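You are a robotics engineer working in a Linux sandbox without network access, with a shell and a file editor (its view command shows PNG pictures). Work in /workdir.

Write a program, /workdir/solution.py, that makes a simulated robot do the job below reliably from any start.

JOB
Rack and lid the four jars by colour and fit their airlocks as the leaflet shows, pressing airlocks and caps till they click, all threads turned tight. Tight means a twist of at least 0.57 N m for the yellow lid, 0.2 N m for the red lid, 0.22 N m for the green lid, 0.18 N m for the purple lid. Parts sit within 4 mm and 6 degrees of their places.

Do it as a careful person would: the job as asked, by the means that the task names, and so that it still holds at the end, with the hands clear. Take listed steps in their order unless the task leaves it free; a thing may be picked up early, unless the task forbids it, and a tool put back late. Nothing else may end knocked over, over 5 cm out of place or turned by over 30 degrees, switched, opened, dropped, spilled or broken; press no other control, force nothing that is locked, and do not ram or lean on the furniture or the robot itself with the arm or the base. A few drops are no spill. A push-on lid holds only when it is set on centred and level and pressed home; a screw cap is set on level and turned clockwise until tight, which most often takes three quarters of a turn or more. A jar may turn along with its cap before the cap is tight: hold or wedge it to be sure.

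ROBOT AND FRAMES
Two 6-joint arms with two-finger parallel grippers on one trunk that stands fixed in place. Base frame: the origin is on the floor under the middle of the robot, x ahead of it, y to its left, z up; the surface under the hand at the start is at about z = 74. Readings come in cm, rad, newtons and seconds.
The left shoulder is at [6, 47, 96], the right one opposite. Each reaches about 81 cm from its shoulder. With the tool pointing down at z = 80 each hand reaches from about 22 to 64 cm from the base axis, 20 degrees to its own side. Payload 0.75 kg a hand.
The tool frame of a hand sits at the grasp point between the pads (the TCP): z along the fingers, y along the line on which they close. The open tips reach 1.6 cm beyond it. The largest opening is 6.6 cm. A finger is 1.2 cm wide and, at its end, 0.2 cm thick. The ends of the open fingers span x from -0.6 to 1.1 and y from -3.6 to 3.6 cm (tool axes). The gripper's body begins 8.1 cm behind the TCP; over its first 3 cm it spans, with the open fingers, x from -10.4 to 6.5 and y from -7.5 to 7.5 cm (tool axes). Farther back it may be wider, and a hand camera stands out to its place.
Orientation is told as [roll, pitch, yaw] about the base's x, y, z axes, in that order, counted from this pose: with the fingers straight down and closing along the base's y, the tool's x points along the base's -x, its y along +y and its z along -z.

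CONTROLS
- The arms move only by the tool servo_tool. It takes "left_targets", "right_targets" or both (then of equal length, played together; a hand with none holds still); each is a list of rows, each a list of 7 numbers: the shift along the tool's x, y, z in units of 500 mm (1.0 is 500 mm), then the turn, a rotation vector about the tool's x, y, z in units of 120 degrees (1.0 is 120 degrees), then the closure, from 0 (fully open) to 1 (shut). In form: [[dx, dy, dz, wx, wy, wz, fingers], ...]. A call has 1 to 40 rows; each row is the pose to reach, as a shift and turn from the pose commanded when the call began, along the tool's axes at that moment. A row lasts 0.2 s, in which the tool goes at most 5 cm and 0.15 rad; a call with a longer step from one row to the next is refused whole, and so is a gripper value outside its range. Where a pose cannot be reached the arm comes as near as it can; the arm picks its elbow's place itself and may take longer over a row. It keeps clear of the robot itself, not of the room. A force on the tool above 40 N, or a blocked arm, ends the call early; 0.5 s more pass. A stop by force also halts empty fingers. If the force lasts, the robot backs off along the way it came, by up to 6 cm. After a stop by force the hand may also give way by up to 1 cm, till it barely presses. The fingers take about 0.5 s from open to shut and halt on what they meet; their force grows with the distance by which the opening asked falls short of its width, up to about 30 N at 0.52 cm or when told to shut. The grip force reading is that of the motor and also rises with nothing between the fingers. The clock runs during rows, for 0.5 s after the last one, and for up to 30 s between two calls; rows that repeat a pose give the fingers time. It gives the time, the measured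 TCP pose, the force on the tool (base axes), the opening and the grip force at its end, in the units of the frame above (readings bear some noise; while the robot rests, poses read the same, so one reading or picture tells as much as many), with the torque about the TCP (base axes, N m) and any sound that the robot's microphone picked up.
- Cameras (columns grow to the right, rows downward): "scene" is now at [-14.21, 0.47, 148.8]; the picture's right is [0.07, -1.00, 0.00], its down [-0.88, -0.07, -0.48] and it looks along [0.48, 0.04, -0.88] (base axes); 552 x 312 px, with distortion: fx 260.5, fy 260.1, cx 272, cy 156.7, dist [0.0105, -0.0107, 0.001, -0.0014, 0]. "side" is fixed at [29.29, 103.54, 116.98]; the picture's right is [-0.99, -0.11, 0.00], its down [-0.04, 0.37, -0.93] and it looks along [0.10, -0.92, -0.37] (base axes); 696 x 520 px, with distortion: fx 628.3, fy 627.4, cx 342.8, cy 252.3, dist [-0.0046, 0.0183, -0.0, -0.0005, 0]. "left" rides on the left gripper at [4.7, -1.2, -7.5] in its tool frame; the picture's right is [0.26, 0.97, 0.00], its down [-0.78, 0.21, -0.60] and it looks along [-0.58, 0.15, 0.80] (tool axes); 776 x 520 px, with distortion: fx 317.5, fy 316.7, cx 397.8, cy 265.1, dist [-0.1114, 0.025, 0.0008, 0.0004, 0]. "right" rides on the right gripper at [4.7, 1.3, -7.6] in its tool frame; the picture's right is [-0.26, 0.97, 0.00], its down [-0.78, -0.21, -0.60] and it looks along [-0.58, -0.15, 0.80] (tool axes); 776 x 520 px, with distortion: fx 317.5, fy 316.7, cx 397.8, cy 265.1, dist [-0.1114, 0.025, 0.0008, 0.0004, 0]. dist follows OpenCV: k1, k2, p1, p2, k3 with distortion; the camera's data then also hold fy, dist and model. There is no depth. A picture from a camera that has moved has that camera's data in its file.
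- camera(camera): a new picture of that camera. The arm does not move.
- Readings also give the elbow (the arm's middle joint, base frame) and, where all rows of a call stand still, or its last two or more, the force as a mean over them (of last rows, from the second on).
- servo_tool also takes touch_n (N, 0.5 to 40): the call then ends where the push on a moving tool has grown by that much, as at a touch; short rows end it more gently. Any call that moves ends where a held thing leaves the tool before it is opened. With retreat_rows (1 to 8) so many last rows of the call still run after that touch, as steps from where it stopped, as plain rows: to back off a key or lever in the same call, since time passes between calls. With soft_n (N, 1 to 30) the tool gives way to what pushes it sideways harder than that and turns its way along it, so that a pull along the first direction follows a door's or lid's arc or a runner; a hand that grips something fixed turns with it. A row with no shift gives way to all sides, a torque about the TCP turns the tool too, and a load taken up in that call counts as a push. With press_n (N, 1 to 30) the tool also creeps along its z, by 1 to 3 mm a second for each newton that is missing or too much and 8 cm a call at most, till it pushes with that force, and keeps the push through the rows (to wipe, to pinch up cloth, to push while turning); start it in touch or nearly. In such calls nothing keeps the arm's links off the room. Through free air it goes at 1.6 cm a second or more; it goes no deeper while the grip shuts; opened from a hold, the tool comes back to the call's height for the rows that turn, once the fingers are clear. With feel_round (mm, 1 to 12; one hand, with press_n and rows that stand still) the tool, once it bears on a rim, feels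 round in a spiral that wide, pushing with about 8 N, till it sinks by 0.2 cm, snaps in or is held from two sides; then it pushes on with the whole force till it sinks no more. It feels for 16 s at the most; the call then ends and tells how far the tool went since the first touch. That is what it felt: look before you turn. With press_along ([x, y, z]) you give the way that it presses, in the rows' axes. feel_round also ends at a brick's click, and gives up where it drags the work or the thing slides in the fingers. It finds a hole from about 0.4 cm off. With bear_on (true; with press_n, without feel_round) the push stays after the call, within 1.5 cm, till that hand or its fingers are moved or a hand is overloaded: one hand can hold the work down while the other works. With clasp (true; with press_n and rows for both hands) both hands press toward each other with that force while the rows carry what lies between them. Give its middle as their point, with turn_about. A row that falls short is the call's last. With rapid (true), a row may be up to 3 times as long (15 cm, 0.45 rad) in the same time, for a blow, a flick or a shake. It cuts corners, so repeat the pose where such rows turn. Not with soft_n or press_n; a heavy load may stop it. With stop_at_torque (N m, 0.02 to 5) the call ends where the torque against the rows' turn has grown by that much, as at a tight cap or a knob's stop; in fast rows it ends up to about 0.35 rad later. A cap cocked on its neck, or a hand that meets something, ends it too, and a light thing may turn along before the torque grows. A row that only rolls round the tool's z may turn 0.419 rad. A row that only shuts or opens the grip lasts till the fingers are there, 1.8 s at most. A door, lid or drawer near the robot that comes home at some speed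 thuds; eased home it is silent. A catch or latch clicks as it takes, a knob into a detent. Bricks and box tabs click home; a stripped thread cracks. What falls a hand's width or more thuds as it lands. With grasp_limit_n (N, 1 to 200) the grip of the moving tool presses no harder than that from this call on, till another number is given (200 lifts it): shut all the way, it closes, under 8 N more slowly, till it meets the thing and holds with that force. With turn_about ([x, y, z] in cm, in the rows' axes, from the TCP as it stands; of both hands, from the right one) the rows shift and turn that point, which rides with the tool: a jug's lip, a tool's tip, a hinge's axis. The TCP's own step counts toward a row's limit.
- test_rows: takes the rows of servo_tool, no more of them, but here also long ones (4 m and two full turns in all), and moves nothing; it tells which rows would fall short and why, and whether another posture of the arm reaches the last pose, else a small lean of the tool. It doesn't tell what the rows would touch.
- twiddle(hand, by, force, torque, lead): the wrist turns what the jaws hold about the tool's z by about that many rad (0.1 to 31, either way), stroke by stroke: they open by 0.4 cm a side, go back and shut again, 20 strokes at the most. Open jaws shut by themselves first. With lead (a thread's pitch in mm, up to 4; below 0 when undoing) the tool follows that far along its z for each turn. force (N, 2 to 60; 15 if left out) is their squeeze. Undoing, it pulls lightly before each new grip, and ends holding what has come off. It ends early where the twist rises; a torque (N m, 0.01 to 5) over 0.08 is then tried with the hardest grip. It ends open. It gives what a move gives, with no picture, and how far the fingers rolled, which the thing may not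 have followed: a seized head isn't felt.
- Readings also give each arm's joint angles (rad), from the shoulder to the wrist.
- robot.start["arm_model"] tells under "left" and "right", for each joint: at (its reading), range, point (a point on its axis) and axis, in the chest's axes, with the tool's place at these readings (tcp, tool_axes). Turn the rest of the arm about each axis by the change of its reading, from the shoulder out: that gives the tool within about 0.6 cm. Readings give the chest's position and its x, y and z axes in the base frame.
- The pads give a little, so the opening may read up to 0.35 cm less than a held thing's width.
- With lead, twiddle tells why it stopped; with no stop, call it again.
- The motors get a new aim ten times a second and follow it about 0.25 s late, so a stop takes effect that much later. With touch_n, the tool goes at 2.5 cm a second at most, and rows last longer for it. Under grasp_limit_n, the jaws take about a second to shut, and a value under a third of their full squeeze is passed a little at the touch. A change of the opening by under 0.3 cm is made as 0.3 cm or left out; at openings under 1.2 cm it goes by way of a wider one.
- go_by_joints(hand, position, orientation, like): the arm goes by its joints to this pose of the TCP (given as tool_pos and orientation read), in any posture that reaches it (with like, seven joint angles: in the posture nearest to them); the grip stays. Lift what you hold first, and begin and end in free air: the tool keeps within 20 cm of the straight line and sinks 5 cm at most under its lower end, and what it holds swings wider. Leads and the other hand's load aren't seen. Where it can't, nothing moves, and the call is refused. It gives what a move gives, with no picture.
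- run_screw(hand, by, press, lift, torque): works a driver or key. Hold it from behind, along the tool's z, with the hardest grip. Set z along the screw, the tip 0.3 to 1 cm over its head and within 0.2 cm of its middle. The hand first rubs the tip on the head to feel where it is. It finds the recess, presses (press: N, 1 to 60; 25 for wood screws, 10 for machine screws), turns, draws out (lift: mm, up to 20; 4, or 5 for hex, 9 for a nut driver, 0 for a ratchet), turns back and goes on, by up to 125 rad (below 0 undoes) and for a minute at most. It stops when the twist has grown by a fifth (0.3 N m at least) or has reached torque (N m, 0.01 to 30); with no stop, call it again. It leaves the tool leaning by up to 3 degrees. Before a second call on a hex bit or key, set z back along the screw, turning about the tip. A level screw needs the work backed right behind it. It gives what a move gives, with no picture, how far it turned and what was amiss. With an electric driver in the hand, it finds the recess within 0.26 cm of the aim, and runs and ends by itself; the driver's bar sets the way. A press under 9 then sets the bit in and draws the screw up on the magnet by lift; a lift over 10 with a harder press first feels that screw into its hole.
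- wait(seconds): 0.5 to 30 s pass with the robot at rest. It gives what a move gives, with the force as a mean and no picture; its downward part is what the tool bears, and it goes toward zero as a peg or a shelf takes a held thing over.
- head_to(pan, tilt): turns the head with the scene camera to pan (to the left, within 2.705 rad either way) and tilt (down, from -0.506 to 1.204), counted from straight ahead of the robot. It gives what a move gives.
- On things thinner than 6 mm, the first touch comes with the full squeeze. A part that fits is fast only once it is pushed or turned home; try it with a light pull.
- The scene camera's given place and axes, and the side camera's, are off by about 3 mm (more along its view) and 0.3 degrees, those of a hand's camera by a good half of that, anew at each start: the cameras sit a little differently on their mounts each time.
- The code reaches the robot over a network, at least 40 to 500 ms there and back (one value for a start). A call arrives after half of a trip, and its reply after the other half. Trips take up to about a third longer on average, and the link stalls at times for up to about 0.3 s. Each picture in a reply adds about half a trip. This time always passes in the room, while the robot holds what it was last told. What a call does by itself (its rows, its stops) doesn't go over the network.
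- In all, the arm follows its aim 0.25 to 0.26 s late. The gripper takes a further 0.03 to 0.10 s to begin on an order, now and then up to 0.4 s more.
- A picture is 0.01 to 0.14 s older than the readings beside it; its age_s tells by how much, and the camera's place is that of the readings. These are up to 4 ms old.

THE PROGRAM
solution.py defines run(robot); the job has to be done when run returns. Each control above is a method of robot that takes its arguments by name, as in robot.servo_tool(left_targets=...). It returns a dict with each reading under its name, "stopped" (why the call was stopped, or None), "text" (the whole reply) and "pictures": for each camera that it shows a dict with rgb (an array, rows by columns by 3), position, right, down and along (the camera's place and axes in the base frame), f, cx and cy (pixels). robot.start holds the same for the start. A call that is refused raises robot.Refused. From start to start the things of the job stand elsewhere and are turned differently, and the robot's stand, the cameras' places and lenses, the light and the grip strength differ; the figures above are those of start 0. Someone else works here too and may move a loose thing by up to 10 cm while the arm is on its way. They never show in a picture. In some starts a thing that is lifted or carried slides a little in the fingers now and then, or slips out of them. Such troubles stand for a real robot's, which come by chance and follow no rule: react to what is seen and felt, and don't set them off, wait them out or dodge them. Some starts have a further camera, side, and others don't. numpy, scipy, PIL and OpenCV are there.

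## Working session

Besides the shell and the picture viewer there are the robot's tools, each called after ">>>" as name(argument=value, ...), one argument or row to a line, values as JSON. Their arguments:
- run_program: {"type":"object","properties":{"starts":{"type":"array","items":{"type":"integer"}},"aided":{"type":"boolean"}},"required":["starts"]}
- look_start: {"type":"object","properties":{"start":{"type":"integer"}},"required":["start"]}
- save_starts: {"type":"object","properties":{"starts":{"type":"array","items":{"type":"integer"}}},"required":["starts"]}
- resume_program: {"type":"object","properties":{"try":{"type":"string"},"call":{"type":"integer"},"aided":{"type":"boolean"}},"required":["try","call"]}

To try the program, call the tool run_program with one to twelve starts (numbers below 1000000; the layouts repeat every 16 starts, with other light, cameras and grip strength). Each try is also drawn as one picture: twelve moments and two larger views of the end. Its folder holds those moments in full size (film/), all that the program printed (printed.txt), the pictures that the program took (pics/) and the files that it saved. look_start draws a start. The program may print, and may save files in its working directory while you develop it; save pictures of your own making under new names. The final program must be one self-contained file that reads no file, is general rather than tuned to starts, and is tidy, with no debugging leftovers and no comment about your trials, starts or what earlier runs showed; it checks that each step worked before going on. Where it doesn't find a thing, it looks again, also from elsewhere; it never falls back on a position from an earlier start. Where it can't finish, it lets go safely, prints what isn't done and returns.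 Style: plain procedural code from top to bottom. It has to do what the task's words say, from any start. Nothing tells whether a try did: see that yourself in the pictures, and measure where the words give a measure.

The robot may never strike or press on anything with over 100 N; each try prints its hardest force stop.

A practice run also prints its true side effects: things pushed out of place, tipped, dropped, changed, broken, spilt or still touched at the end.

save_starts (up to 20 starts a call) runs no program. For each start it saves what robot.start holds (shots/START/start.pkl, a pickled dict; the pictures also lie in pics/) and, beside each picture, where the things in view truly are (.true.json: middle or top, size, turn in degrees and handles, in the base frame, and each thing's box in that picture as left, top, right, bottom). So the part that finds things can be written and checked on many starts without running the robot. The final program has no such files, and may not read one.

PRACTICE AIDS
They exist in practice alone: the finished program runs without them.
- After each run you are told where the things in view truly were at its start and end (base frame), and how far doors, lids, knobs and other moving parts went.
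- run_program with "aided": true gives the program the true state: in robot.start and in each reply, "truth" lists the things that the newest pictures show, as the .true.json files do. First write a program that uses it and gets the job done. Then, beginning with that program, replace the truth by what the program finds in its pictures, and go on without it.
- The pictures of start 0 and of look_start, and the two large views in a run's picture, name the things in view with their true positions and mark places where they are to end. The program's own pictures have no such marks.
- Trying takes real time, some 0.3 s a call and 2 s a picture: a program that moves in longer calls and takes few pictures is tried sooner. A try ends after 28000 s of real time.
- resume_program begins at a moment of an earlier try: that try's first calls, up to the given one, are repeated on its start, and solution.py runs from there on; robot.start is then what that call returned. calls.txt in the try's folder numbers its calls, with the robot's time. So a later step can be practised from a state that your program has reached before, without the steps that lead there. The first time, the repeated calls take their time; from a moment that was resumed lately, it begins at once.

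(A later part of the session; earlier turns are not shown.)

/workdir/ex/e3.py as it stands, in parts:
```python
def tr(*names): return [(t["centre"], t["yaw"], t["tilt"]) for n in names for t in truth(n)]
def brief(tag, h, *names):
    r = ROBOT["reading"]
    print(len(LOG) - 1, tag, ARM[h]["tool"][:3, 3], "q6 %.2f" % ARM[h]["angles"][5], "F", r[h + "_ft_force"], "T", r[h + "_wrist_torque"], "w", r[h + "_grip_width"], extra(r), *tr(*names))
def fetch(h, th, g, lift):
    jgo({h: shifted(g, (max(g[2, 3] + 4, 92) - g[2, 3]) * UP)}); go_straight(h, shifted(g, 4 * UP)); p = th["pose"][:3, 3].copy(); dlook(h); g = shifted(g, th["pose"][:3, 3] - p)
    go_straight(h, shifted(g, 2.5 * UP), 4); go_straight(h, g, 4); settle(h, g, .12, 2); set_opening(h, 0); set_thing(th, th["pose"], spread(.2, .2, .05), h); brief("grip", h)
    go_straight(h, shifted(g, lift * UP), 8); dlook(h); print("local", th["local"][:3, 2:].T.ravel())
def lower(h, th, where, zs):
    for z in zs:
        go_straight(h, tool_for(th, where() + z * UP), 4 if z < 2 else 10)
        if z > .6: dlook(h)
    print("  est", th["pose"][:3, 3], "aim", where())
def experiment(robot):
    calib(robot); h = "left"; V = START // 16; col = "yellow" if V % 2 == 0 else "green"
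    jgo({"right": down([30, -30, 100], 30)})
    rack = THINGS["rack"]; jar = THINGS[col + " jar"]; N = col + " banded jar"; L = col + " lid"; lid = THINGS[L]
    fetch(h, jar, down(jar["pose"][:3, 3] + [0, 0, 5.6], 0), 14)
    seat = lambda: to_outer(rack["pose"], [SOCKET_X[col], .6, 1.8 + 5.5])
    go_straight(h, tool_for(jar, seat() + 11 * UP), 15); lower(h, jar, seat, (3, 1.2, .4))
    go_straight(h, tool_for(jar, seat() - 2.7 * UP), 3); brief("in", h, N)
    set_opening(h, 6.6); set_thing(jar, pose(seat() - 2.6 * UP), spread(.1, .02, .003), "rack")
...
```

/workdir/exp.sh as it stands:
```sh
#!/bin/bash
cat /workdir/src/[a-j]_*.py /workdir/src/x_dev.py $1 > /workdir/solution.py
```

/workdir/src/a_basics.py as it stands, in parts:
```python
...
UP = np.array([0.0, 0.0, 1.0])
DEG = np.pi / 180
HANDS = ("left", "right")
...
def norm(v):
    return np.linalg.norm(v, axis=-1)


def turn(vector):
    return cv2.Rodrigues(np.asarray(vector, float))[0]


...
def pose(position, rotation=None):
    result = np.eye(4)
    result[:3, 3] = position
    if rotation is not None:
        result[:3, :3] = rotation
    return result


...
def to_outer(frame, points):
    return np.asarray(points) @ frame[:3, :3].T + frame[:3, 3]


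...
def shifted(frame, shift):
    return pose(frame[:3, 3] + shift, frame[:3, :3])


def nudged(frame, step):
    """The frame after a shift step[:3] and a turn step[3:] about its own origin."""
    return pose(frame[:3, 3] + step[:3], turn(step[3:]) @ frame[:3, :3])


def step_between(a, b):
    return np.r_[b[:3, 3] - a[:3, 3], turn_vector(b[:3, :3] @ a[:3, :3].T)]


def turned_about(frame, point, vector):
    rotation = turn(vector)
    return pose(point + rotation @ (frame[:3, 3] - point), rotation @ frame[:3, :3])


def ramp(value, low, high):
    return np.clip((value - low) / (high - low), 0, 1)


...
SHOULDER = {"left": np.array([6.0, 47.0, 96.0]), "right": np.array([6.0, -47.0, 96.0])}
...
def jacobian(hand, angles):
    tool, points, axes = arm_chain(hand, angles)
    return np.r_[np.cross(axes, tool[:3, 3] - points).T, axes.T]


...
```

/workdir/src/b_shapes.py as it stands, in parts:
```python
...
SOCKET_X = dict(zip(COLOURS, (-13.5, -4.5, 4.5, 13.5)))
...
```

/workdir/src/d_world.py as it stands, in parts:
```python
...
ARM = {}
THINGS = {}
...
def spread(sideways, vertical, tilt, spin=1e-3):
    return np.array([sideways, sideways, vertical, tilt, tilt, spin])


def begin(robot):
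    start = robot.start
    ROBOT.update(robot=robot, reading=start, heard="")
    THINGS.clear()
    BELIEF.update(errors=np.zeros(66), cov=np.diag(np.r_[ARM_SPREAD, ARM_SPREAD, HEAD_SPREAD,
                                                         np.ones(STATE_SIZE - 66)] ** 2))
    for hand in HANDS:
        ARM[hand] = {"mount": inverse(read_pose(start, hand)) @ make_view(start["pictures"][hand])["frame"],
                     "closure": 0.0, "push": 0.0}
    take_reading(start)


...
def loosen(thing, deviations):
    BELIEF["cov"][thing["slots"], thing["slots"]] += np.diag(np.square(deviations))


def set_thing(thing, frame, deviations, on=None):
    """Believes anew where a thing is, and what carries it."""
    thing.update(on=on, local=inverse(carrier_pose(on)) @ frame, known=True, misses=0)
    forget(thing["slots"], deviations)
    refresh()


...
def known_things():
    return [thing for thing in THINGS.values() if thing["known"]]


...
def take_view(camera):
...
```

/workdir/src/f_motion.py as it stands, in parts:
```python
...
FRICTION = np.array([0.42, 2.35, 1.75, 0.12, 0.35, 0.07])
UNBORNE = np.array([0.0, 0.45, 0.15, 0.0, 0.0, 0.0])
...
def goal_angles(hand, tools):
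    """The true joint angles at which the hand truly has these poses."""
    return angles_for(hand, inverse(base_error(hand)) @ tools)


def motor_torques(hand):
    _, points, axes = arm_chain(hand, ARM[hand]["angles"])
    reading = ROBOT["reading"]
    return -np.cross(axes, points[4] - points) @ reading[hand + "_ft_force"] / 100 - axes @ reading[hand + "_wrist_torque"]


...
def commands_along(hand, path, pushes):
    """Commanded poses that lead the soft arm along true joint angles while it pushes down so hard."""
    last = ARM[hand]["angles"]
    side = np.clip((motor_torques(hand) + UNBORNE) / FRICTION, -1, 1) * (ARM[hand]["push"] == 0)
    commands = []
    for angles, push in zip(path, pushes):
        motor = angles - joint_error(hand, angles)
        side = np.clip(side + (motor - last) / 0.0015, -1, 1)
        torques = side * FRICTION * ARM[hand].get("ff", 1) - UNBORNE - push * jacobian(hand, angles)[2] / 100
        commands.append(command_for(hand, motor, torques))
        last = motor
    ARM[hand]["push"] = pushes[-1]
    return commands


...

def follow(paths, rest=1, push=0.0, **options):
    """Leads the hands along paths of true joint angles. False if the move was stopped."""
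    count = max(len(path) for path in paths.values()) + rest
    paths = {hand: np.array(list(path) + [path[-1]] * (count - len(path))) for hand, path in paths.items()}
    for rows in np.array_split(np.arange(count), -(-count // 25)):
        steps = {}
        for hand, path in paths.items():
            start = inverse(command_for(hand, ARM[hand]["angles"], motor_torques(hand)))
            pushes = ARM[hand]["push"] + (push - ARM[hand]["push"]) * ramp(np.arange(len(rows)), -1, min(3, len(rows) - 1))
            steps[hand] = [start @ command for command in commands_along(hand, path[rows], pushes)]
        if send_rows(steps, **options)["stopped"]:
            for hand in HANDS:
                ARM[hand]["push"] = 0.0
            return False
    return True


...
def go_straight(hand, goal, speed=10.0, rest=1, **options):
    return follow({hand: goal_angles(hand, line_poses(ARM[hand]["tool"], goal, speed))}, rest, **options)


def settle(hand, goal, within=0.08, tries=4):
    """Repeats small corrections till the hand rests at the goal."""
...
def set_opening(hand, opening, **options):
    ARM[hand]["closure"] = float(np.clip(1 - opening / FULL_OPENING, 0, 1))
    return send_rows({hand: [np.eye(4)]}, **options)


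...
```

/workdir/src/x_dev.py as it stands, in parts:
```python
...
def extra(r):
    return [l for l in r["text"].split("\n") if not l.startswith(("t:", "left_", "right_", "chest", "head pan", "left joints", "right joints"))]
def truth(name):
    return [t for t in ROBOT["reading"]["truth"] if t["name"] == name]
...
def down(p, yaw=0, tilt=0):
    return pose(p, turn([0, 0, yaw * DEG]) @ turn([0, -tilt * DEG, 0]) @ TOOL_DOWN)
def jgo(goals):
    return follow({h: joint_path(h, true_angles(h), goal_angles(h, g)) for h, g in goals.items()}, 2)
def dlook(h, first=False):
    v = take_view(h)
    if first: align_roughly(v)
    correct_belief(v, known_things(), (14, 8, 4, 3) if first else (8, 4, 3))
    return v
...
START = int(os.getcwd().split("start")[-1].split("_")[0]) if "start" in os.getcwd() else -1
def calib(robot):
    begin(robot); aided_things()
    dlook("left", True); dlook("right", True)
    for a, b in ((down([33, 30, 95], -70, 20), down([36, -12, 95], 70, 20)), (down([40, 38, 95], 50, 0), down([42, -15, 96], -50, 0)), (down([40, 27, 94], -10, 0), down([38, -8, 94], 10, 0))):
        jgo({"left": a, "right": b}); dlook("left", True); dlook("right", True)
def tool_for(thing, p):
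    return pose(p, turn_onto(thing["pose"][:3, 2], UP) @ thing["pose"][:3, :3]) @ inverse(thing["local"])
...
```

View /workdir/v/a.png

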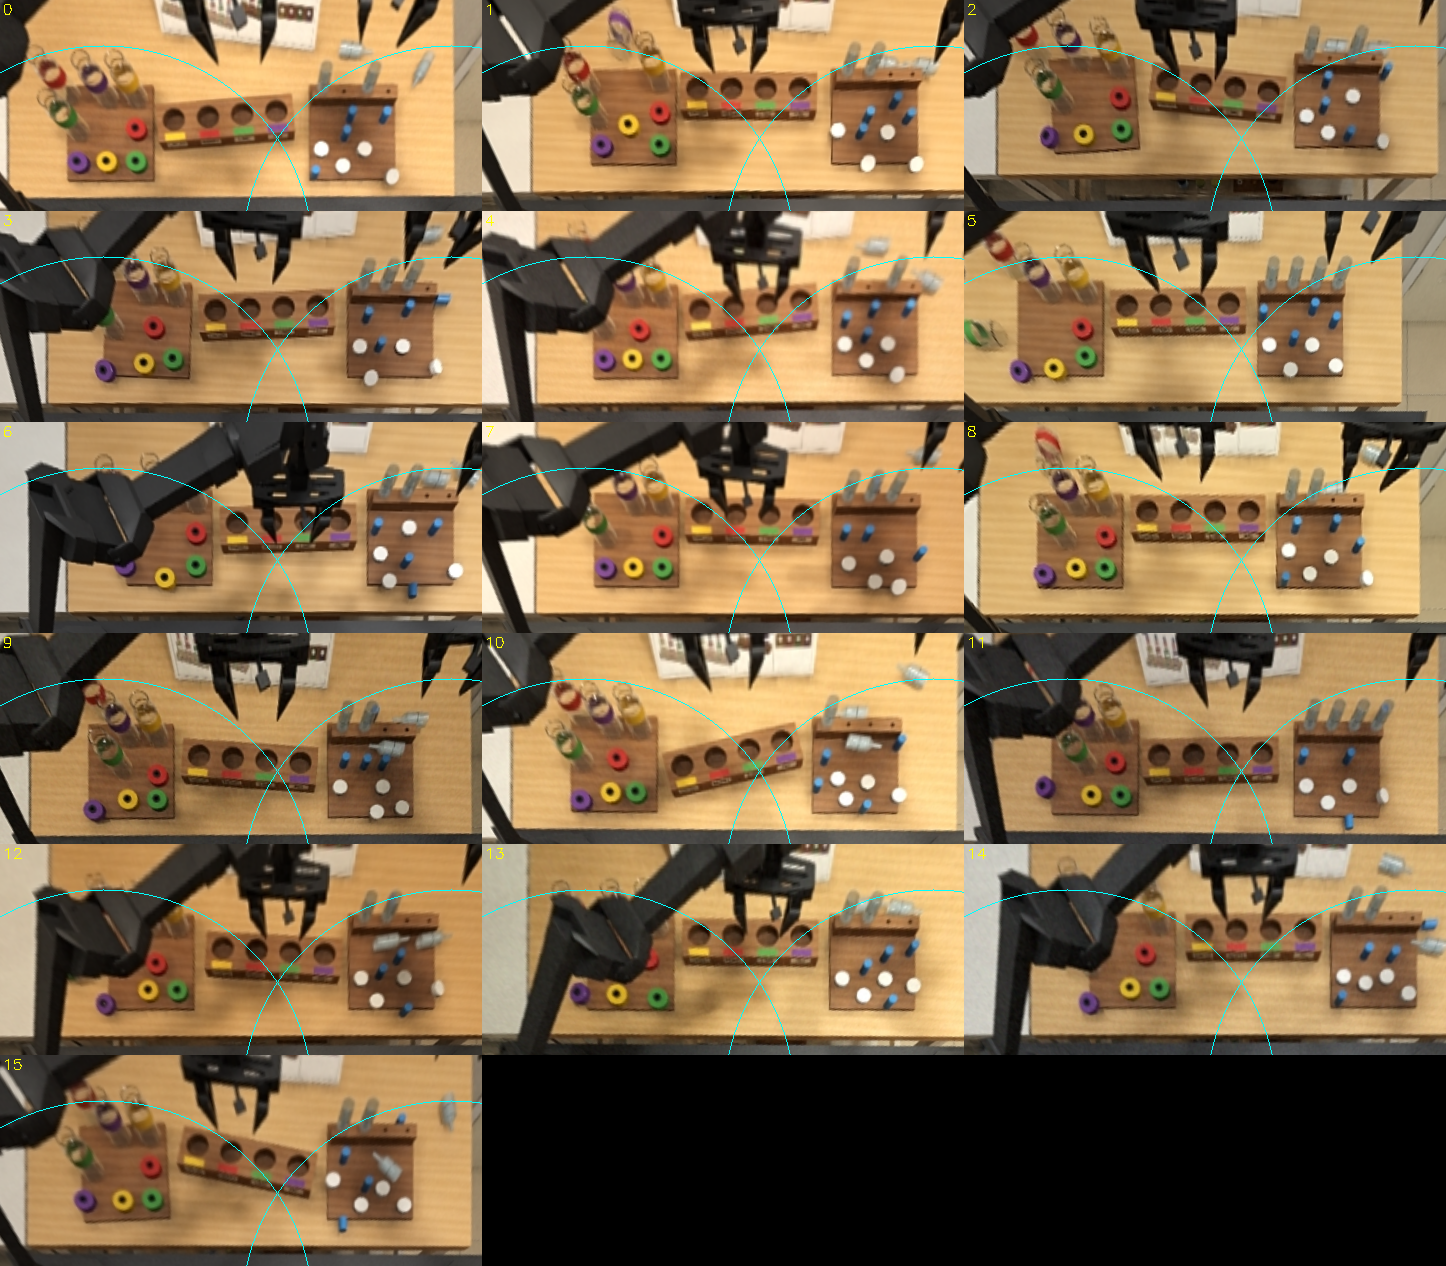

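```bash
cd /workdir && python3 - <<'E'
p='/workdir/src/f_motion.py';s=open(p).read()
s=s.replace('''* (ARM[hand]["push"] == 0)''','''* (not ARM[hand]["push"].any())''')
s=s.replace('''side * FRICTION * ARM[hand].get("ff", 1) - UNBORNE - push * jacobian(hand, angles)[2] / 100''','''side * FRICTION * (0.3 if push.any() else 0.9) - UNBORNE + (push / [100, 100, 100, 1, 1, 1]) @ jacobian(hand, angles)''')
s=s.replace('push=0.0, **options','push=np.zeros(6), **options').replace('''ramp(np.arange(len(rows)), -1, min(3, len(rows) - 1))''','''ramp(np.c_[:len(rows)], -1, min(3, len(rows) - 1))''').replace('''ARM[hand]["push"] = 0.0''','''ARM[hand]["push"] = np.zeros(6)''')
open(p,'w').write(s)
p='/workdir/src/d_world.py';s=open(p).read().replace('"push": 0.0','"push": np.zeros(6)');open(p,'w').write(s)
s=open('/workdir/ex/e3.py').read()
open('/workdir/src/x_dev.py','a').write(s[:s.index('def experiment')].replace('extra(r), *tr','[e[:60] for e in extra(r) if "so far" not in e], *tr'))
E
cat > ex/e4.py <<'E'
def dn(f): return np.r_[0, 0, -f, 0, 0, 0.]
def experiment(robot):
    calib(robot); h = "left"; V = START // 16; col = "yellow" if V % 2 == 0 else "green"
    rack = THINGS["rack"]; jar = THINGS[col + " jar"]; N = col + " banded jar"; L = col + " lid"; lid = THINGS[L]; R = "jar rack"
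    for k in HANDS: ARM[k]["closure"] = .9
    hook = lambda f: {"left": down(to_outer(f, [-13.5, -1.0, 2.2]), -20, 0), "right": down(to_outer(f, [13.5, -1.0, 2.2]) - [.4, .4, 0], 45, 22)}
    g = hook(rack["pose"]); jgo({k: shifted(g[k], [1, 0, 6]) for k in g})
    line = lambda g, v: follow({k: goal_angles(k, np.array([nudged(ARM[k]["tool"], step_between(ARM[k]["tool"], g[k]) * (i + 1) / v) for i in range(v)])) for k in g})
    line({k: shifted(g[k], [1, 0, 0]) for k in g}, 6); brief("hooked", "right", R)
    goal = pose([33, 13, 75.8], turn([0, 0, -90 * DEG])); line(hook(goal), 18); brief("dragged", "right", R); brief("dragged", "left", R); robot.camera(camera="side")
    line({k: shifted(ARM[k]["tool"], [1, 0, 0]) for k in g}, 2)
    line({k: shifted(ARM[k]["tool"], [0, 0, 10]) for k in g}, 6)
    for k in HANDS: set_opening(k, 6.6)
    t = truth(R)[0]; set_thing(rack, pose(t["centre"], turn([0, 0, t["yaw"] * DEG])), spread(.1, .01, .001, .02)); dlook("left"); dlook("right")
    jgo({"right": down([30, -30, 100], 30), "left": down([35, 30, 95])})
    fetch(h, jar, down(jar["pose"][:3, 3] + [0, 0, 5.6], 0), 14)
    seat = lambda: to_outer(rack["pose"], [SOCKET_X[col], .6, 1.8 + 5.5])
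    go_straight(h, tool_for(jar, seat() + 11 * UP), 15); lower(h, jar, seat, (3, 1.2, .4))
    go_straight(h, tool_for(jar, seat() - 2.6 * UP), 3); brief("in", h, N)
    set_opening(h, 6.6); set_thing(jar, pose(seat() - 2.6 * UP), spread(.1, .02, .003), "rack")
    go_straight(h, shifted(ARM[h]["tool"], 4 * UP)); dlook(h); print("jar est", jar["pose"][:3, 3], tr(N))
    fetch(h, lid, down(lid["pose"][:3, 3] + [0, 0, .8], 60), 15)
    top = lambda: to_outer(jar["pose"], [0, 0, 5.5 + .95])
    lower(h, lid, top, (3, 1.2, .5, .1)); brief("over", h, L, N)
    go_straight(h, tool_for(lid, top() - .7 * UP), 2); brief("on", h, L, N)
    axis = top()
    def spin(by, push, **kw):
        g = tool_for(lid, np.r_[axis[:2], lid["pose"][2, 3]]); n = int(abs(by) / .12) + 1
        follow({h: goal_angles(h, np.array([turned_about(g, axis, [0, 0, -by * (i + 1) / n]) for i in range(n)]))}, 2, dn(push), **kw)
    def regrip(q6):
        spin(0, 0); set_opening(h, 6.2); spin(q6 - ARM[h]["angles"][5], 0); settle(h, tool_for(lid, np.r_[axis[:2], 85.8]), .15, 2); set_opening(h, 0); brief("shut", h, L, N)
    spin(0, 8); brief("push", h, L, N)
    spin(2.2, 12); brief("turn", h, L, N); spin(2.2, 12); brief("turn", h, L, N); regrip(-2.4)
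    spin(2.4, 12); brief("turn", h, L, N); spin(2.4, 20); brief("turn", h, L, N)
    if V < 3:
        regrip(ARM[h]["angles"][0] - .4)
        lean = -rack["pose"][:3, 0]; about = np.cross(UP, lean); pivot = seat() - 6.8 * UP
        go_straight(h, turned_about(tool_for(lid, np.r_[seat()[:2], 85.9]), pivot, about * 5.5 * DEG), 2, push=dn(3)); brief("leant", h, L, N, R)
        for gain in (.6, 1.0, 1.4, 1.8):
            w = np.r_[lean * 4 * gain - 8 * UP, about * .6 * gain] if V < 2 else np.r_[lean * (5 + 5 * gain) - 22 * UP, 0, 0, 0]
            for k in range(4):
                g = ARM[h]["tool"]; by = .12 * (k > 0)
                follow({h: goal_angles(h, np.array([turned_about(g, lid["pose"][:3, 3], g[:3, 2] * by * (i + 1) / 3) for i in range(3)]))}, 2, w)
                brief("wedge %.1f t6 %.2f" % (gain, motor_torques(h)[5]), h, L, N, R)
            robot.camera(camera="side")
        go_straight(h, tool_for(lid, np.r_[seat()[:2], 85.7]), 2, push=dn(3)); spin(0, 0)
    spin(0, 0); set_opening(h, 6.6); set_thing(lid, pose(np.r_[seat()[:2], 85.7]), spread(.15, .05, .003), "rack"); set_thing(jar, pose(np.r_[seat()[:2], 80.5]), spread(.15, .05, .003), "rack"); loosen(rack, spread(.3, 0, 0, .02))
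    go_straight(h, shifted(ARM[h]["tool"], 6 * UP)); brief("up", h, L, N, R); dlook(h)
    if V < 3: return
    jgo({h: down([35, 45, 102])}); h = "right"
    near = lambda kind, p: min((t for t in known_things() if t["kind"] == kind), key=lambda t: norm(t["pose"][:2, 3] - p))
    air = near("airlock", [48, -12]); A = "clear airlock"
    def fit(th, name, g, where, depth, pushes):
        fetch(h, th, g, 8); go_straight(h, shifted(ARM[h]["tool"], (where()[2] + 4 - th["pose"][2, 3]) * UP))
        lower(h, th, where, (3, 1.2, .7, .15)); brief("over", h, name, L); take_view(h); robot.camera(camera="side")
        for d in depth: go_straight(h, tool_for(th, where() - d * UP), 2); brief("down %.1f" % d, h, name, L)
        for f in pushes: go_straight(h, tool_for(th, np.r_[where()[:2], th["pose"][2, 3]]), 2, 4, push=dn(f)); brief("push %d" % f, h, name, L)
        take_view(h); set_opening(h, 6.0); set_thing(th, th["pose"], spread(.2, .3, .02), "rack"); go_straight(h, shifted(ARM[h]["tool"], 5 * UP), 5); dlook(h); brief("up", h, name, L); robot.camera(camera="side"); print(th["pose"][:3, 2:].T)
    fit(air, A, down(air["pose"][:3, 3] + [0, 0, 3], 45, 30), lambda: to_outer(lid["pose"], [0, 0, .95 + 4.5]), (.6, 1.2, 1.8), (5, 10, 15, 20, 25, 0))
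    fl = near("float", [27, -10]); fit(fl, "blue float", down(fl["pose"][:3, 3] + [-.35, -.35, 1.9], 45, 30), lambda: to_outer(air["pose"], [0, 0, 4.5 + 1.7]), (.6, 1.2, 1.6), ())
    cap = near("cap", [34, -12]); fit(cap, "white dust cap", down(cap["pose"][:3, 3] + [-.35, -.35, 1.1], 45, 30), lambda: to_outer(air["pose"], [0, 0, 4.5 + .6]), (.4, .7), (5, 10, 15, 20, 25, 0))
E
./exp.sh ex/e4.py; python3 - <<'E'
from dev import *
D=pickle.load(open('v/lag.pkl','rb'))
A=np.array([(norm(c[2][:3,3]-20*c[2][:3,2]-SHOULDER[h]),norm(c[3])) for (s,h),d in D.items() for c in d])
for a in range(36,62,2):
    m=(A[:,0]>=a)&(A[:,0]<a+2)
    if m.any(): print(a,m.sum(),A[m,1].max().round(1),end=' | ')
E
```

```text
36 25 15.6 | 38 36 16.4 | 40 41 16.8 | 42 29 15.7 | 44 26 16.2 | 46 38 17.6 | 48 35 19.3 | 50 27 19.8 | 52 23 22.4 | 54 11 22.0 | 56 6 28.6 | 58 12 30.6 | 
```

>>> run_program(
  starts=[0,16,32,48],
  aided=true,
)

```text
start 0: the program ran to its end; ended at 195 s after 101 calls; force stops 0; side effects: none; picture: runs/008_start0/film.png
truly, at the start (base frame, cm): jar rack middle [41.4, 13.1, 75.8], turned -85.0 degrees; yellow banded jar middle [48.4, 37.2, 80.5], turned -90.0 degrees; blue float middle [42.7, -20.2, 76.7], turned 79.0 degrees; red banded jar middle [49.5, 55.4, 80.5], turned -96.0 degrees; blue float middle [37.7, -18.7, 76.7], turned -24.0 degrees; green banded jar middle [39.6, 52.8, 80.5], turned -90.0 degrees; blue float middle [27.3, -10.5, 76.7], turned 173.0 degrees; purple banded jar middle [48.4, 45.0, 80.5], turned -90.0 degrees; blue float middle [42.5, -29.2, 76.7], turned -116.0 degrees; yellow lid middle [30.8, 45.0, 75.9], turned -90.0 degrees; clear airlock middle [48.1, -12.3, 79.8], turned -90.0 degrees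; white dust cap middle [34.1, -12.3, 75.6], turned -90.0 degrees; red lid middle [39.6, 37.2, 75.9], turned -90.0 degrees; clear airlock middle [61.0, -22.1, 75.6], turned 172.0 degrees; white dust cap middle [29.6, -18.1, 75.6], turned -90.0 degrees; green lid middle [30.8, 37.2, 75.9], turned -90.0 degrees
truly, at the end (base frame, cm): jar rack middle [34.0, 13.3, 75.8], turned -89.0 degrees; yellow banded jar middle [34.5, 26.7, 80.5], turned 91.0 degrees; blue float middle [42.7, -20.2, 76.7], turned 79.0 degrees; red banded jar middle [49.5, 55.4, 80.5], turned -96.0 degrees; blue float middle [37.7, -18.7, 76.7], turned -24.0 degrees; green banded jar middle [39.6, 52.8, 80.5], turned -90.0 degrees; blue float middle [27.3, -10.5, 76.7], turned 173.0 degrees; purple banded jar middle [48.4, 45.0, 80.5], turned -90.0 degrees; blue float middle [42.5, -29.2, 76.7], turned -116.0 degrees; yellow lid middle [34.5, 26.7, 85.7], turned 25.0 degrees; clear airlock middle [48.1, -12.3, 79.8], turned -90.0 degrees; white dust cap middle [34.1, -12.3, 75.6], turned -90.0 degrees; red lid middle [39.6, 37.2, 75.9], turned -90.0 degrees; clear airlock middle [61.0, -22.1, 75.6], turned 172.0 degrees; white dust cap middle [29.6, -18.1, 75.6], turned -90.0 degrees; green lid middle [30.8, 37.2, 75.9], turned -90.0 degrees
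wedge 1.0 t6 0.05 [34.11 27.48 86.39] q6 -0.55 F [-1.8, -3.3, 3.9] T [-0.38, -0.42, 0.08] w 5.09 [] ([34.2, 27.3, 85.9], 84.0, 5) ([34.1, 26.9, 80.7], 135.0, 5) ([34.0, 12.9, 75.8], -89.0, 0)
82 wedge 1.0 t6 0.01 [34.11 27.49 86.38] q6 -0.42 F [2.0, -6.3, 8.6] T [-0.08, 0.07, 0.01] w 5.09 [] ([34.2, 27.3, 85.8], 77.0, 5) ([34.1, 26.9, 80.7], 135.0, 5) ([34.0, 12.9, 75.8], -89.0, 0)
83 wedge 1.0 t6 0.09 [34.11 27.51 86.38] q6 -0.30 F [-6.3, -1.3, 5.6] T [-0.31, -0.28, 0.11] w 5.09 [] ([34.2, 27.3, 85.8], 70.0, 5) ([34.1, 26.9, 80.7], 133.0, 5) ([34.0, 12.9, 75.8], -89.0, 0)
84 wedge 1.0 t6 0.34 [34.13 27.52 86.37] q6 -0.20 F [2.7, -5.4, 12.6] T [0.15, 0.43, 0.31] w 5.09 [] ([34.2, 27.4, 85.8], 64.0, 5) ([34.1, 26.9, 80.7], 130.0, 5) ([34.0, 12.9, 75.8], -89.0, 0)
86 wedge 1.4 t6 0.00 [34.12 27.52 86.38] q6 -0.19 F [-1.6, -4.7, 3.0] T [-0.43, -0.36, 0.03] w 5.09 [] ([34.2, 27.4, 85.8], 64.0, 5) ([34.1, 26.9, 80.7], 129.0, 5) ([34.0, 12.9, 75.8], -89.0, 0)
87 wedge 1.4 t6 0.19 [34.12 27.57 86.37] q6 -0.08 F [-5.0, -3.2, 7.1] T [-0.52, -0.16, 0.21] w 5.09 [] ([34.2, 27.4, 85.8], 58.0, 5) ([34.1, 27.0, 80.7], 124.0, 5) ([34.0, 13.0, 75.8], -89.0, 0)
88 wedge 1.4 t6 0.26 [34.13 27.57 86.37] q6 0.03 F [3.6, -9.0, 13.9] T [0.18, 0.43, 0.23] w 5.09 [] ([34.2, 27.4, 85.8], 51.0, 5) ([34.1, 27.0, 80.7], 117.0, 5) ([34.0, 13.0, 75.8], -89.0, 0)
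89 wedge 1.4 t6 0.19 [34.16 27.71 86.36] q6 0.15 F [-10.9, 4.0, 0.8] T [-0.48, -0.19, 0.21] w 5.09 [] ([34.3, 27.5, 85.8], 44.0, 5) ([34.2, 27.1, 80.7], 110.0, 5) ([34.0, 13.2, 75.8], -89.0, 0)
91 wedge 1.8 t6 -0.05 [34.16 27.75 86.35] q6 0.16 F [8.6, -11.9, 12.0] T [0.09, 0.34, -0.07] w 5.09 [] ([34.3, 27.6, 85.8], 44.0, 5) ([34.2, 27.1, 80.7], 110.0, 5) ([34.0, 13.2, 75.8], -89.0, 0)
92 wedge 1.8 t6 0.32 [34.15 27.84 86.36] q6 0.26 F [-3.9, -3.4, 7.2] T [-0.59, 0.03, 0.33] w 5.09 [] ([34.2, 27.7, 85.8], 38.0, 5) ([34.2, 27.2, 80.7], 105.0, 5) ([34.0, 13.2, 75.8], -89.0, 0)
93 wedge 1.8 t6 0.20 [34.17 27.88 86.36] q6 0.38 F [4.1, -9.2, 11.4] T [0.05, 0.41, 0.17] w 5.09 [] ([34.2, 27.7, 85.9], 32.0, 5) ([34.2, 27.2, 80.7], 98.0, 5) ([34.0, 13.2, 75.8], -89.0, 0)
94 wedge 1.8 t6 0.18 [34.16 28.05 86.38] q6 0.49 F [-5.2, -2.7, 5.5] T [-0.35, 0.05, 0.19] w 5.09 [] ([34.2, 27.8, 85.9], 25.0, 6) ([34.2, 27.3, 80.7], 91.0, 6) ([34.0, 13.3, 75.8], -89.0, 0)
100 up [34.29 26.34 91.91] q6 0.35 F [0.1, 0.2, -10.0] T [-0.15, -0.34, -0.02] w 6.59 [] ([34.5, 26.7, 85.7], 25.0, 0) ([34.5, 26.7, 80.5], 91.0, 0) ([34.0, 13.3, 75.8], -89.0, 0)

start 16: the program ran to its end; ended at 187 s after 101 calls; force stops 0; side effects: none; picture: runs/008_start16/film.png
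truly, at the start (base frame, cm): jar rack middle [41.4, 13.1, 75.8], turned -85.0 degrees; yellow banded jar middle [48.4, 37.2, 80.5], turned -90.0 degrees; blue float middle [42.7, -20.2, 76.7], turned 79.0 degrees; red banded jar middle [49.5, 55.4, 80.5], turned -96.0 degrees; blue float middle [37.7, -18.7, 76.7], turned -25.0 degrees; green banded jar middle [39.6, 52.8, 80.5], turned -90.0 degrees; blue float middle [27.3, -10.5, 76.7], turned 173.0 degrees; purple banded jar middle [48.4, 45.0, 80.5], turned -90.0 degrees; blue float middle [42.5, -29.2, 76.7], turned -116.0 degrees; yellow lid middle [30.8, 45.0, 75.9], turned -90.0 degrees; clear airlock middle [48.1, -12.3, 79.8], turned -90.0 degrees; white dust cap middle [34.1, -12.3, 75.6], turned -90.0 degrees; red lid middle [39.6, 37.2, 75.9], turned -90.0 degrees; clear airlock middle [61.0, -22.1, 75.6], turned 172.0 degrees; white dust cap middle [29.6, -18.1, 75.6], turned -90.0 degrees; green lid middle [30.8, 37.2, 75.9], turned -90.0 degrees
truly, at the end (base frame, cm): jar rack middle [33.7, 13.4, 75.8], turned -89.0 degrees; yellow banded jar middle [48.4, 37.2, 80.5], turned -90.0 degrees; blue float middle [42.7, -20.2, 76.7], turned 79.0 degrees; red banded jar middle [49.5, 55.4, 80.5], turned -96.0 degrees; blue float middle [37.7, -18.7, 76.7], turned -25.0 degrees; green banded jar middle [34.6, 8.8, 80.5], turned 111.0 degrees; blue float middle [27.3, -10.5, 76.7], turned 173.0 degrees; purple banded jar middle [48.4, 45.0, 80.5], turned -90.0 degrees; blue float middle [42.5, -29.2, 76.7], turned -116.0 degrees; yellow lid middle [30.8, 45.0, 75.9], turned -90.0 degrees; clear airlock middle [48.1, -12.3, 79.8], turned -90.0 degrees; white dust cap middle [34.1, -12.3, 75.6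], turned -90.0 degrees; red lid middle [39.6, 37.2, 75.9], turned -90.0 degrees; clear airlock middle [61.0, -22.1, 75.6], turned 172.0 degrees; white dust cap middle [29.6, -18.1, 75.6], turned -90.0 degrees; green lid middle [34.6, 8.8, 85.7], turned 28.0 degrees
 13.0, 75.8], -89.0, 0)
81 wedge 1.0 t6 0.13 [34.4   9.38 86.41] q6 -0.94 F [2.5, -7.0, 10.2] T [0.35, 0.14, 0.13] w 5.12 [] ([34.3, 9.3, 85.8], 86.0, 4) ([34.2, 8.9, 80.7], 168.0, 4) ([33.7, 13.0, 75.8], -89.0, 0)
82 wedge 1.0 t6 0.23 [34.42  9.39 86.41] q6 -0.83 F [-0.2, -3.0, 3.5] T [-0.4, -0.05, 0.23] w 5.12 [] ([34.3, 9.4, 85.8], 80.0, 4) ([34.2, 9.0, 80.7], 162.0, 4) ([33.7, 13.0, 75.8], -89.0, 0)
83 wedge 1.0 t6 0.25 [34.43  9.42 86.41] q6 -0.72 F [-3.5, 1.4, 11.0] T [-0.21, 0.05, 0.25] w 5.12 [] ([34.3, 9.4, 85.8], 73.0, 4) ([34.3, 9.0, 80.7], 156.0, 4) ([33.7, 13.0, 75.8], -89.0, 0)
84 wedge 1.0 t6 0.11 [34.42  9.56 86.43] q6 -0.61 F [-0.7, -4.8, 4.7] T [0.0, 0.07, 0.11] w 5.12 [] ([34.3, 9.5, 85.8], 67.0, 4) ([34.2, 9.1, 80.7], 149.0, 4) ([33.7, 13.2, 75.8], -89.0, 0)
86 wedge 1.4 t6 0.07 [34.42  9.56 86.43] q6 -0.60 F [-1.8, 0.1, 8.6] T [-0.38, 0.02, 0.07] w 5.12 [] ([34.3, 9.5, 85.8], 67.0, 4) ([34.2, 9.1, 80.7], 149.0, 4) ([33.7, 13.2, 75.8], -89.0, 0)
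87 wedge 1.4 t6 0.13 [34.45  9.64 86.43] q6 -0.49 F [-6.7, 2.6, 2.5] T [-0.71, -0.12, 0.14] w 5.12 [] ([34.3, 9.6, 85.8], 61.0, 4) ([34.3, 9.3, 80.7], 143.0, 4) ([33.7, 13.4, 75.8], -89.0, 0)
88 wedge 1.4 t6 0.24 [34.47  9.67 86.43] q6 -0.39 F [0.8, -4.8, 11.4] T [-0.21, 0.09, 0.24] w 5.12 [] ([34.3, 9.7, 85.8], 55.0, 4) ([34.3, 9.3, 80.7], 137.0, 4) ([33.7, 13.4, 75.8], -89.0, 0)
89 wedge 1.4 t6 0.03 [34.47  9.73 86.41] q6 -0.26 F [3.3, -8.4, 7.7] T [0.19, 0.25, 0.02] w 5.12 [] ([34.3, 9.7, 85.8], 48.0, 4) ([34.3, 9.4, 80.7], 130.0, 4) ([33.7, 13.4, 75.8], -89.0, 0)
91 wedge 1.8 t6 0.03 [34.46  9.85 86.43] q6 -0.25 F [-5.1, -2.0, 5.9] T [-0.44, -0.07, 0.04] w 5.12 [] ([34.3, 9.8, 85.8], 47.0, 4) ([34.3, 9.4, 80.7], 130.0, 4) ([33.7, 13.5, 75.8], -89.0, 0)
92 wedge 1.8 t6 0.31 [34.42  9.84 86.43] q6 -0.16 F [-2.5, -3.3, 7.7] T [-0.51, 0.03, 0.31] w 5.12 [] ([34.3, 9.8, 85.8], 42.0, 5) ([34.2, 9.4, 80.7], 124.0, 5) ([33.7, 13.5, 75.8], -89.0, 0)
93 wedge 1.8 t6 0.25 [34.42  9.86 86.44] q6 -0.04 F [4.9, -13.3, 8.0] T [0.08, 0.33, 0.23] w 5.12 [] ([34.3, 9.9, 85.8], 35.0, 5) ([34.3, 9.4, 80.7], 118.0, 5) ([33.7, 13.5, 75.8], -89.0, 0)
94 wedge 1.8 t6 0.28 [34.43  9.89 86.46] q6 0.07 F [1.8, -8.5, 10.9] T [-0.25, 0.32, 0.27] w 5.12 [] ([34.3, 9.9, 85.8], 29.0, 5) ([34.3, 9.5, 80.7], 111.0, 5) ([33.7, 13.5, 75.8], -89.0, 0)
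100 up [34.56  8.18 91.69] q6 -0.01 F [-0.2, 1.0, -8.9] T [-0.22, -0.32, -0.03] w 6.6 [] ([34.6, 8.8, 85.7], 28.0, 0) ([34.6, 8.8, 80.5], 111.0, 0) ([33.7, 13.4, 75.8], -89.0, 0)

start 32: the program ran to its end; ended at 170 s after 100 calls; force stops 0; side effects: none; picture: runs/008_start32/film.png
truly, at the start (base frame, cm): jar rack middle [41.4, 13.1, 75.8], turned -85.0 degrees; yellow banded jar middle [48.4, 37.2, 80.5], turned -90.0 degrees; blue float middle [42.7, -20.2, 76.7], turned 79.0 degrees; red banded jar middle [49.5, 55.4, 80.5], turned -96.0 degrees; blue float middle [37.7, -18.7, 76.7], turned -25.0 degrees; green banded jar middle [39.6, 52.8, 80.5], turned -90.0 degrees; blue float middle [27.3, -10.5, 76.7], turned 173.0 degrees; purple banded jar middle [48.4, 45.0, 80.5], turned -90.0 degrees; blue float middle [42.5, -29.2, 76.7], turned -116.0 degrees; yellow lid middle [30.8, 45.0, 75.9], turned -90.0 degrees; clear airlock middle [48.1, -12.3, 79.8], turned -90.0 degrees; white dust cap middle [34.1, -12.3, 75.6], turned -90.0 degrees; red lid middle [39.6, 37.2, 75.9], turned -90.0 degrees; clear airlock middle [61.0, -22.1, 75.6], turned 172.0 degrees; white dust cap middle [29.6, -18.1, 75.6], turned -90.0 degrees; green lid middle [30.8, 37.2, 75.9], turned -90.0 degrees
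truly, at the end (base frame, cm): jar rack middle [31.4, 13.6, 75.8], turned -91.0 degrees; yellow banded jar middle [32.2, 27.2, 80.5], turned 119.0 degrees; blue float middle [42.7, -20.2, 76.7], turned 79.0 degrees; red banded jar middle [50.1, 55.7, 80.5], turned -98.0 degrees; blue float middle [37.7, -18.7, 76.7], turned -25.0 degrees; green banded jar middle [40.1, 53.4, 80.5], turned -92.0 degrees; blue float middle [27.3, -10.5, 76.7], turned 173.0 degrees; purple banded jar middle [48.7, 45.4, 80.5], turned -92.0 degrees; blue float middle [42.5, -29.2, 76.7], turned -116.0 degrees; yellow lid middle [32.2, 27.2, 85.7], turned 44.0 degrees; clear airlock middle [48.1, -12.3, 79.8], turned -90.0 degrees; white dust cap middle [34.1, -12.3, 75.6], turned -90.0 degrees; red lid middle [39.7, 37.8, 75.9], turned -92.0 degrees; clear airlock middle [61.0, -22.1, 75.6], turned 172.0 degrees; white dust cap middle [29.6, -18.1, 75.6], turned -90.0 degrees; green lid middle [30.9, 38.1, 75.9], turned -92.0 degrees
27.96 86.45] q6 -0.64 F [-4.1, -10.3, 17.9] T [-1.07, -0.35, 0.26] w 5.17 [] ([33.9, 27.9, 85.8], 93.0, 4) ([33.9, 27.5, 80.7], 167.0, 5) ([33.4, 13.5, 75.8], -90.0, 0)
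81 wedge 1.0 t6 0.88 [34.31 28.14 86.37] q6 -0.57 F [-2.0, -9.9, 25.6] T [-1.04, -0.01, 0.89] w 5.17 [] ([33.9, 28.1, 85.8], 89.0, 5) ([33.9, 27.7, 80.7], 164.0, 5) ([33.4, 13.8, 75.8], -90.0, 0)
82 wedge 1.0 t6 0.45 [34.34 28.39 86.31] q6 -0.47 F [-2.6, -12.5, 23.1] T [-0.79, -0.19, 0.46] w 5.17 [] ([34.0, 28.4, 85.8], 83.0, 5) ([33.9, 28.0, 80.7], 158.0, 5) ([33.3, 14.0, 75.8], -90.0, 0)
83 wedge 1.0 t6 0.52 [34.26 28.65 86.26] q6 -0.36 F [5.4, -16.6, 28.5] T [-0.3, 0.46, 0.52] w 5.2 [] ([33.9, 28.7, 85.8], 76.0, 5) ([33.9, 28.2, 80.7], 151.0, 5) ([33.3, 14.2, 75.8], -91.0, 0)
85 wedge 1.4 t6 0.17 [34.23 29.07 86.23] q6 -0.35 F [-1.0, -11.9, 19.5] T [-0.74, -0.12, 0.18] w 5.2 [] ([33.9, 29.2, 85.8], 75.0, 4) ([33.9, 28.8, 80.7], 150.0, 4) ([33.2, 14.8, 75.8], -91.0, 0)
86 wedge 1.4 t6 0.71 [34.24 29.22 86.18] q6 -0.26 F [0.0, -13.5, 29.7] T [-0.71, 0.59, 0.74] w 5.2 [] ([33.8, 29.3, 85.8], 70.0, 4) ([33.8, 28.9, 80.6], 144.0, 4) ([33.2, 15.1, 75.8], -91.0, 0)
87 wedge 1.4 t6 0.67 [33.99 29.39 86.2 ] q6 -0.17 F [-2.1, -13.1, 22.8] T [-1.12, 0.53, 0.72] w 5.2 [] ([33.6, 29.6, 85.8], 64.0, 6) ([33.7, 29.0, 80.7], 139.0, 6) ([33.2, 15.1, 75.8], -91.0, 0)
88 wedge 1.4 t6 0.43 [33.89 29.72 86.16] q6 -0.05 F [-0.4, -12.5, 24.0] T [-1.05, 0.19, 0.48] w 5.2 [] ([33.6, 30.0, 85.9], 57.0, 8) ([33.7, 29.2, 80.8], 132.0, 8) ([33.2, 15.1, 75.8], -91.0, 0)
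90 wedge 1.8 t6 0.17 [33.76 30.02 86.13] q6 -0.05 F [1.1, -14.9, 24.6] T [-1.11, 0.28, 0.23] w 5.2 [] ([33.4, 30.3, 85.9], 56.0, 10) ([33.7, 29.4, 80.8], 132.0, 11) ([33.2, 15.1, 75.8], -91.0, 0)
91 wedge 1.8 t6 0.39 [33.79 30.65 86.09] q6 0.04 F [-3.0, -9.3, 24.7] T [-0.95, 0.44, 0.47] w 5.22 [] ([33.4, 31.0, 85.9], 50.0, 12) ([33.8, 29.9, 80.8], 125.0, 12) ([33.3, 15.6, 75.8], -91.0, 0)
92 wedge 1.8 t6 0.55 [33.7  30.89 86.1 ] q6 0.14 F [-4.2, -12.6, 20.5] T [-1.14, 0.14, 0.62] w 5.22 [] ([33.4, 31.3, 85.9], 44.0, 15) ([33.7, 30.0, 80.9], 120.0, 15) ([33.3, 15.6, 75.8], -91.0, 0)
93 wedge 1.8 t6 0.91 [33.64 31.24 86.04] q6 0.23 F [2.1, -17.3, 26.7] T [-0.96, 0.15, 0.98] w 5.22 [] ([33.3, 31.6, 85.9], 39.0, 15) ([33.6, 30.3, 80.9], 115.0, 15) ([32.6, 15.9, 75.8], -94.0, 0)
99 up [34.38 26.1  92.29] q6 0.20 F [-0.6, -0.6, -9.7] T [-0.11, -0.34, -0.05] w 6.6 [] ([32.2, 27.2, 85.7], 44.0, 0) ([32.2, 27.2, 80.5], 119.0, 0) ([31.4, 13.6, 75.8], -91.0, 0)

start 48: the program ran to its end; ended at 242 s after 167 calls; force stops 1, the hardest at 40 N; side effects: none; picture: runs/008_start48/film.png
truly, at the start (base frame, cm): jar rack middle [41.4, 13.1, 75.8], turned -85.0 degrees; yellow banded jar middle [48.4, 37.2, 80.5], turned -90.0 degrees; blue float middle [42.7, -20.2, 76.7], turned 79.0 degrees; red banded jar middle [49.5, 55.4, 80.5], turned -96.0 degrees; blue float middle [37.7, -18.7, 76.7], turned -25.0 degrees; green banded jar middle [39.6, 52.8, 80.5], turned -90.0 degrees; blue float middle [27.3, -10.5, 76.7], turned 173.0 degrees; purple banded jar middle [48.4, 45.0, 80.5], turned -90.0 degrees; blue float middle [42.5, -29.2, 76.7], turned -116.0 degrees; yellow lid middle [30.8, 45.0, 75.9], turned -90.0 degrees; clear airlock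 middle [48.1, -12.3, 79.8], turned -90.0 degrees; white dust cap middle [34.1, -12.3, 75.6], turned -90.0 degrees; red lid middle [39.6, 37.2, 75.9], turned -90.0 degrees; clear airlock middle [61.0, -22.1, 75.6], turned 172.0 degrees; white dust cap middle [29.6, -18.1, 75.6], turned -90.0 degrees; green lid middle [30.8, 37.2, 75.9], turned -90.0 degrees
truly, at the end (base frame, cm): jar rack middle [33.7, 12.9, 75.8], turned -89.0 degrees; yellow banded jar middle [48.4, 37.2, 80.5], turned -90.0 degrees; blue float middle [42.4, -20.0, 76.7], turned 79.0 degrees; red banded jar middle [49.5, 55.4, 80.5], turned -96.0 degrees; blue float middle [37.4, -18.6, 76.7], turned -24.0 degrees; green banded jar middle [34.4, 8.6, 80.5], turned 180.0 degrees; blue float middle [34.2, 8.5, 90.2], turned 70.0 degrees; purple banded jar middle [48.4, 45.0, 80.5], turned -90.0 degrees; blue float middle [42.2, -29.0, 76.7], turned -116.0 degrees; yellow lid middle [30.8, 45.0, 75.9], turned -90.0 degrees; clear airlock middle [34.4, 8.6, 88.7], turned -95.0 degrees; white dust cap middle [34.4, 8.6, 92.9], turned -94.0 degrees; red lid middle [39.6, 37.2, 75.9], turned -90.0 degrees; clear airlock middle [61.0, -22.1, 75.6], turned 172.0 degrees; white dust cap middle [29.3, -18.0, 75.6], turned -90.0 degrees; green lid middle [34.4, 8.6, 85.7], turned 100.0 degrees
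79.0, 0) ([37.6, -18.8, 76.7], -24.0, 0) ([34.0, 8.5, 93.5], 173.0, 3) ([42.4, -29.3, 76.7], -116.0, 0) ([34.3, 8.6, 85.7], 104.0, 0)
133 up [ 33.36   8.01 100.1 ] q6 0.44 F [-0.9, -0.1, -8.4] T [0.22, -0.19, 0.05] w 6.05 [] ([42.6, -20.3, 76.7], 79.0, 0) ([37.6, -18.8, 76.7], -24.0, 0) ([34.5, 8.6, 90.2], 179.0, 0) ([42.4, -29.3, 76.7], -116.0, 0) ([34.4, 8.6, 85.7], 104.0, 0)
[[ 0.    0.    1.  ]
 [34.25  8.65 93.33]]
142 grip [ 33.57 -12.35  76.97] q6 1.62 F [-3.6, -4.0, 4.6] T [-0.09, -0.17, -0.24] w 3.65 []
local [-0.51  0.01 -0.86  0.31 -0.34  1.39]
  est [34.52  8.6  94.29] aim [34.4   8.6  93.86]
152 over [33.91  8.38 95.71] q6 0.44 F [1.8, 2.7, 5.3] T [-0.3, 0.19, -0.08] w 3.65 [] ([34.2, 8.6, 94.3], -90.0, 3) ([29.3, -18.0, 75.6], -90.0, 0) ([34.4, 8.6, 85.7], 104.0, 0)
155 down 0.4 [33.94  8.3  94.97] q6 0.45 F [-1.7, -3.9, 3.3] T [0.02, -0.07, 0.07] w 3.65 [] ([34.2, 8.5, 93.6], -90.0, 3) ([29.3, -18.0, 75.6], -90.0, 0) ([34.3, 8.6, 85.7], 104.0, 0)
156 down 0.7 [33.89  8.33 94.67] q6 0.46 F [2.1, 5.2, 5.3] T [-0.26, 0.19, -0.1] w 3.65 [] ([34.2, 8.5, 93.3], -90.0, 2) ([29.3, -18.0, 75.6], -90.0, 0) ([34.3, 8.6, 85.7], 104.0, 0)
157 push 5 [33.8   8.28 94.5 ] q6 0.46 F [-4.6, -15.0, 2.5] T [0.41, -0.06, 0.1] w 3.65 [] ([34.1, 8.5, 93.1], -90.0, 3) ([29.3, -18.0, 75.6], -90.0, 0) ([34.2, 8.5, 85.7], 104.0, 1)
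158 push 10 [33.92  8.36 94.42] q6 0.46 F [-3.0, -13.6, 8.9] T [0.45, -0.13, 0.07] w 3.65 [] ([34.2, 8.6, 93.0], -90.0, 2) ([29.3, -18.0, 75.6], -90.0, 0) ([34.3, 8.6, 85.7], 103.0, 0)
159 push 15 [33.81  8.31 94.37] q6 0.48 F [-0.9, -7.2, 15.9] T [0.6, -0.06, 0.09] w 3.65 ['heard: snap'] ([34.1, 8.6, 93.0], -91.0, 1) ([29.3, -18.0, 75.6], -90.0, 0) ([34.2, 8.5, 85.7], 102.0, 1)
160 push 20 [33.91  8.24 94.35] q6 0.49 F [4.4, 5.8, 27.5] T [0.01, 0.41, -0.12] w 3.65 [] ([34.1, 8.5, 93.0], -92.0, 1) ([29.3, -18.0, 75.6], -90.0, 0) ([34.2, 8.5, 85.7], 102.0, 1)
161 push 25 [33.79  7.97 94.28] q6 0.51 F [-1.5, -8.9, 27.1] T [0.51, -0.11, 0.07] w 3.65 [] ([34.0, 8.3, 93.0], -93.0, 1) ([29.3, -18.0, 75.6], -90.0, 0) ([34.2, 8.3, 85.7], 101.0, 1)
162 push 0 [33.6   8.31 94.69] q6 0.54 F [-5.5, -16.4, -4.8] T [0.05, -0.09, 0.04] w 3.65 [] ([33.9, 8.5, 93.4], -94.0, 1) ([29.3, -18.0, 75.6], -90.0, 0) ([34.1, 8.6, 86.2], 100.0, 1)
166 up [33.37  8.42 99.39] q6 0.49 F [-4.0, -13.5, -5.8] T [0.3, -0.05, 0.08] w 5.96 [] ([34.4, 8.6, 92.9], -94.0, 0) ([29.3, -18.0, 75.6], -90.0, 0) ([34.4, 8.6, 85.7], 100.0, 0)
[[ 0.02  0.    1.  ]
 [34.32  8.55 93.08]]
```

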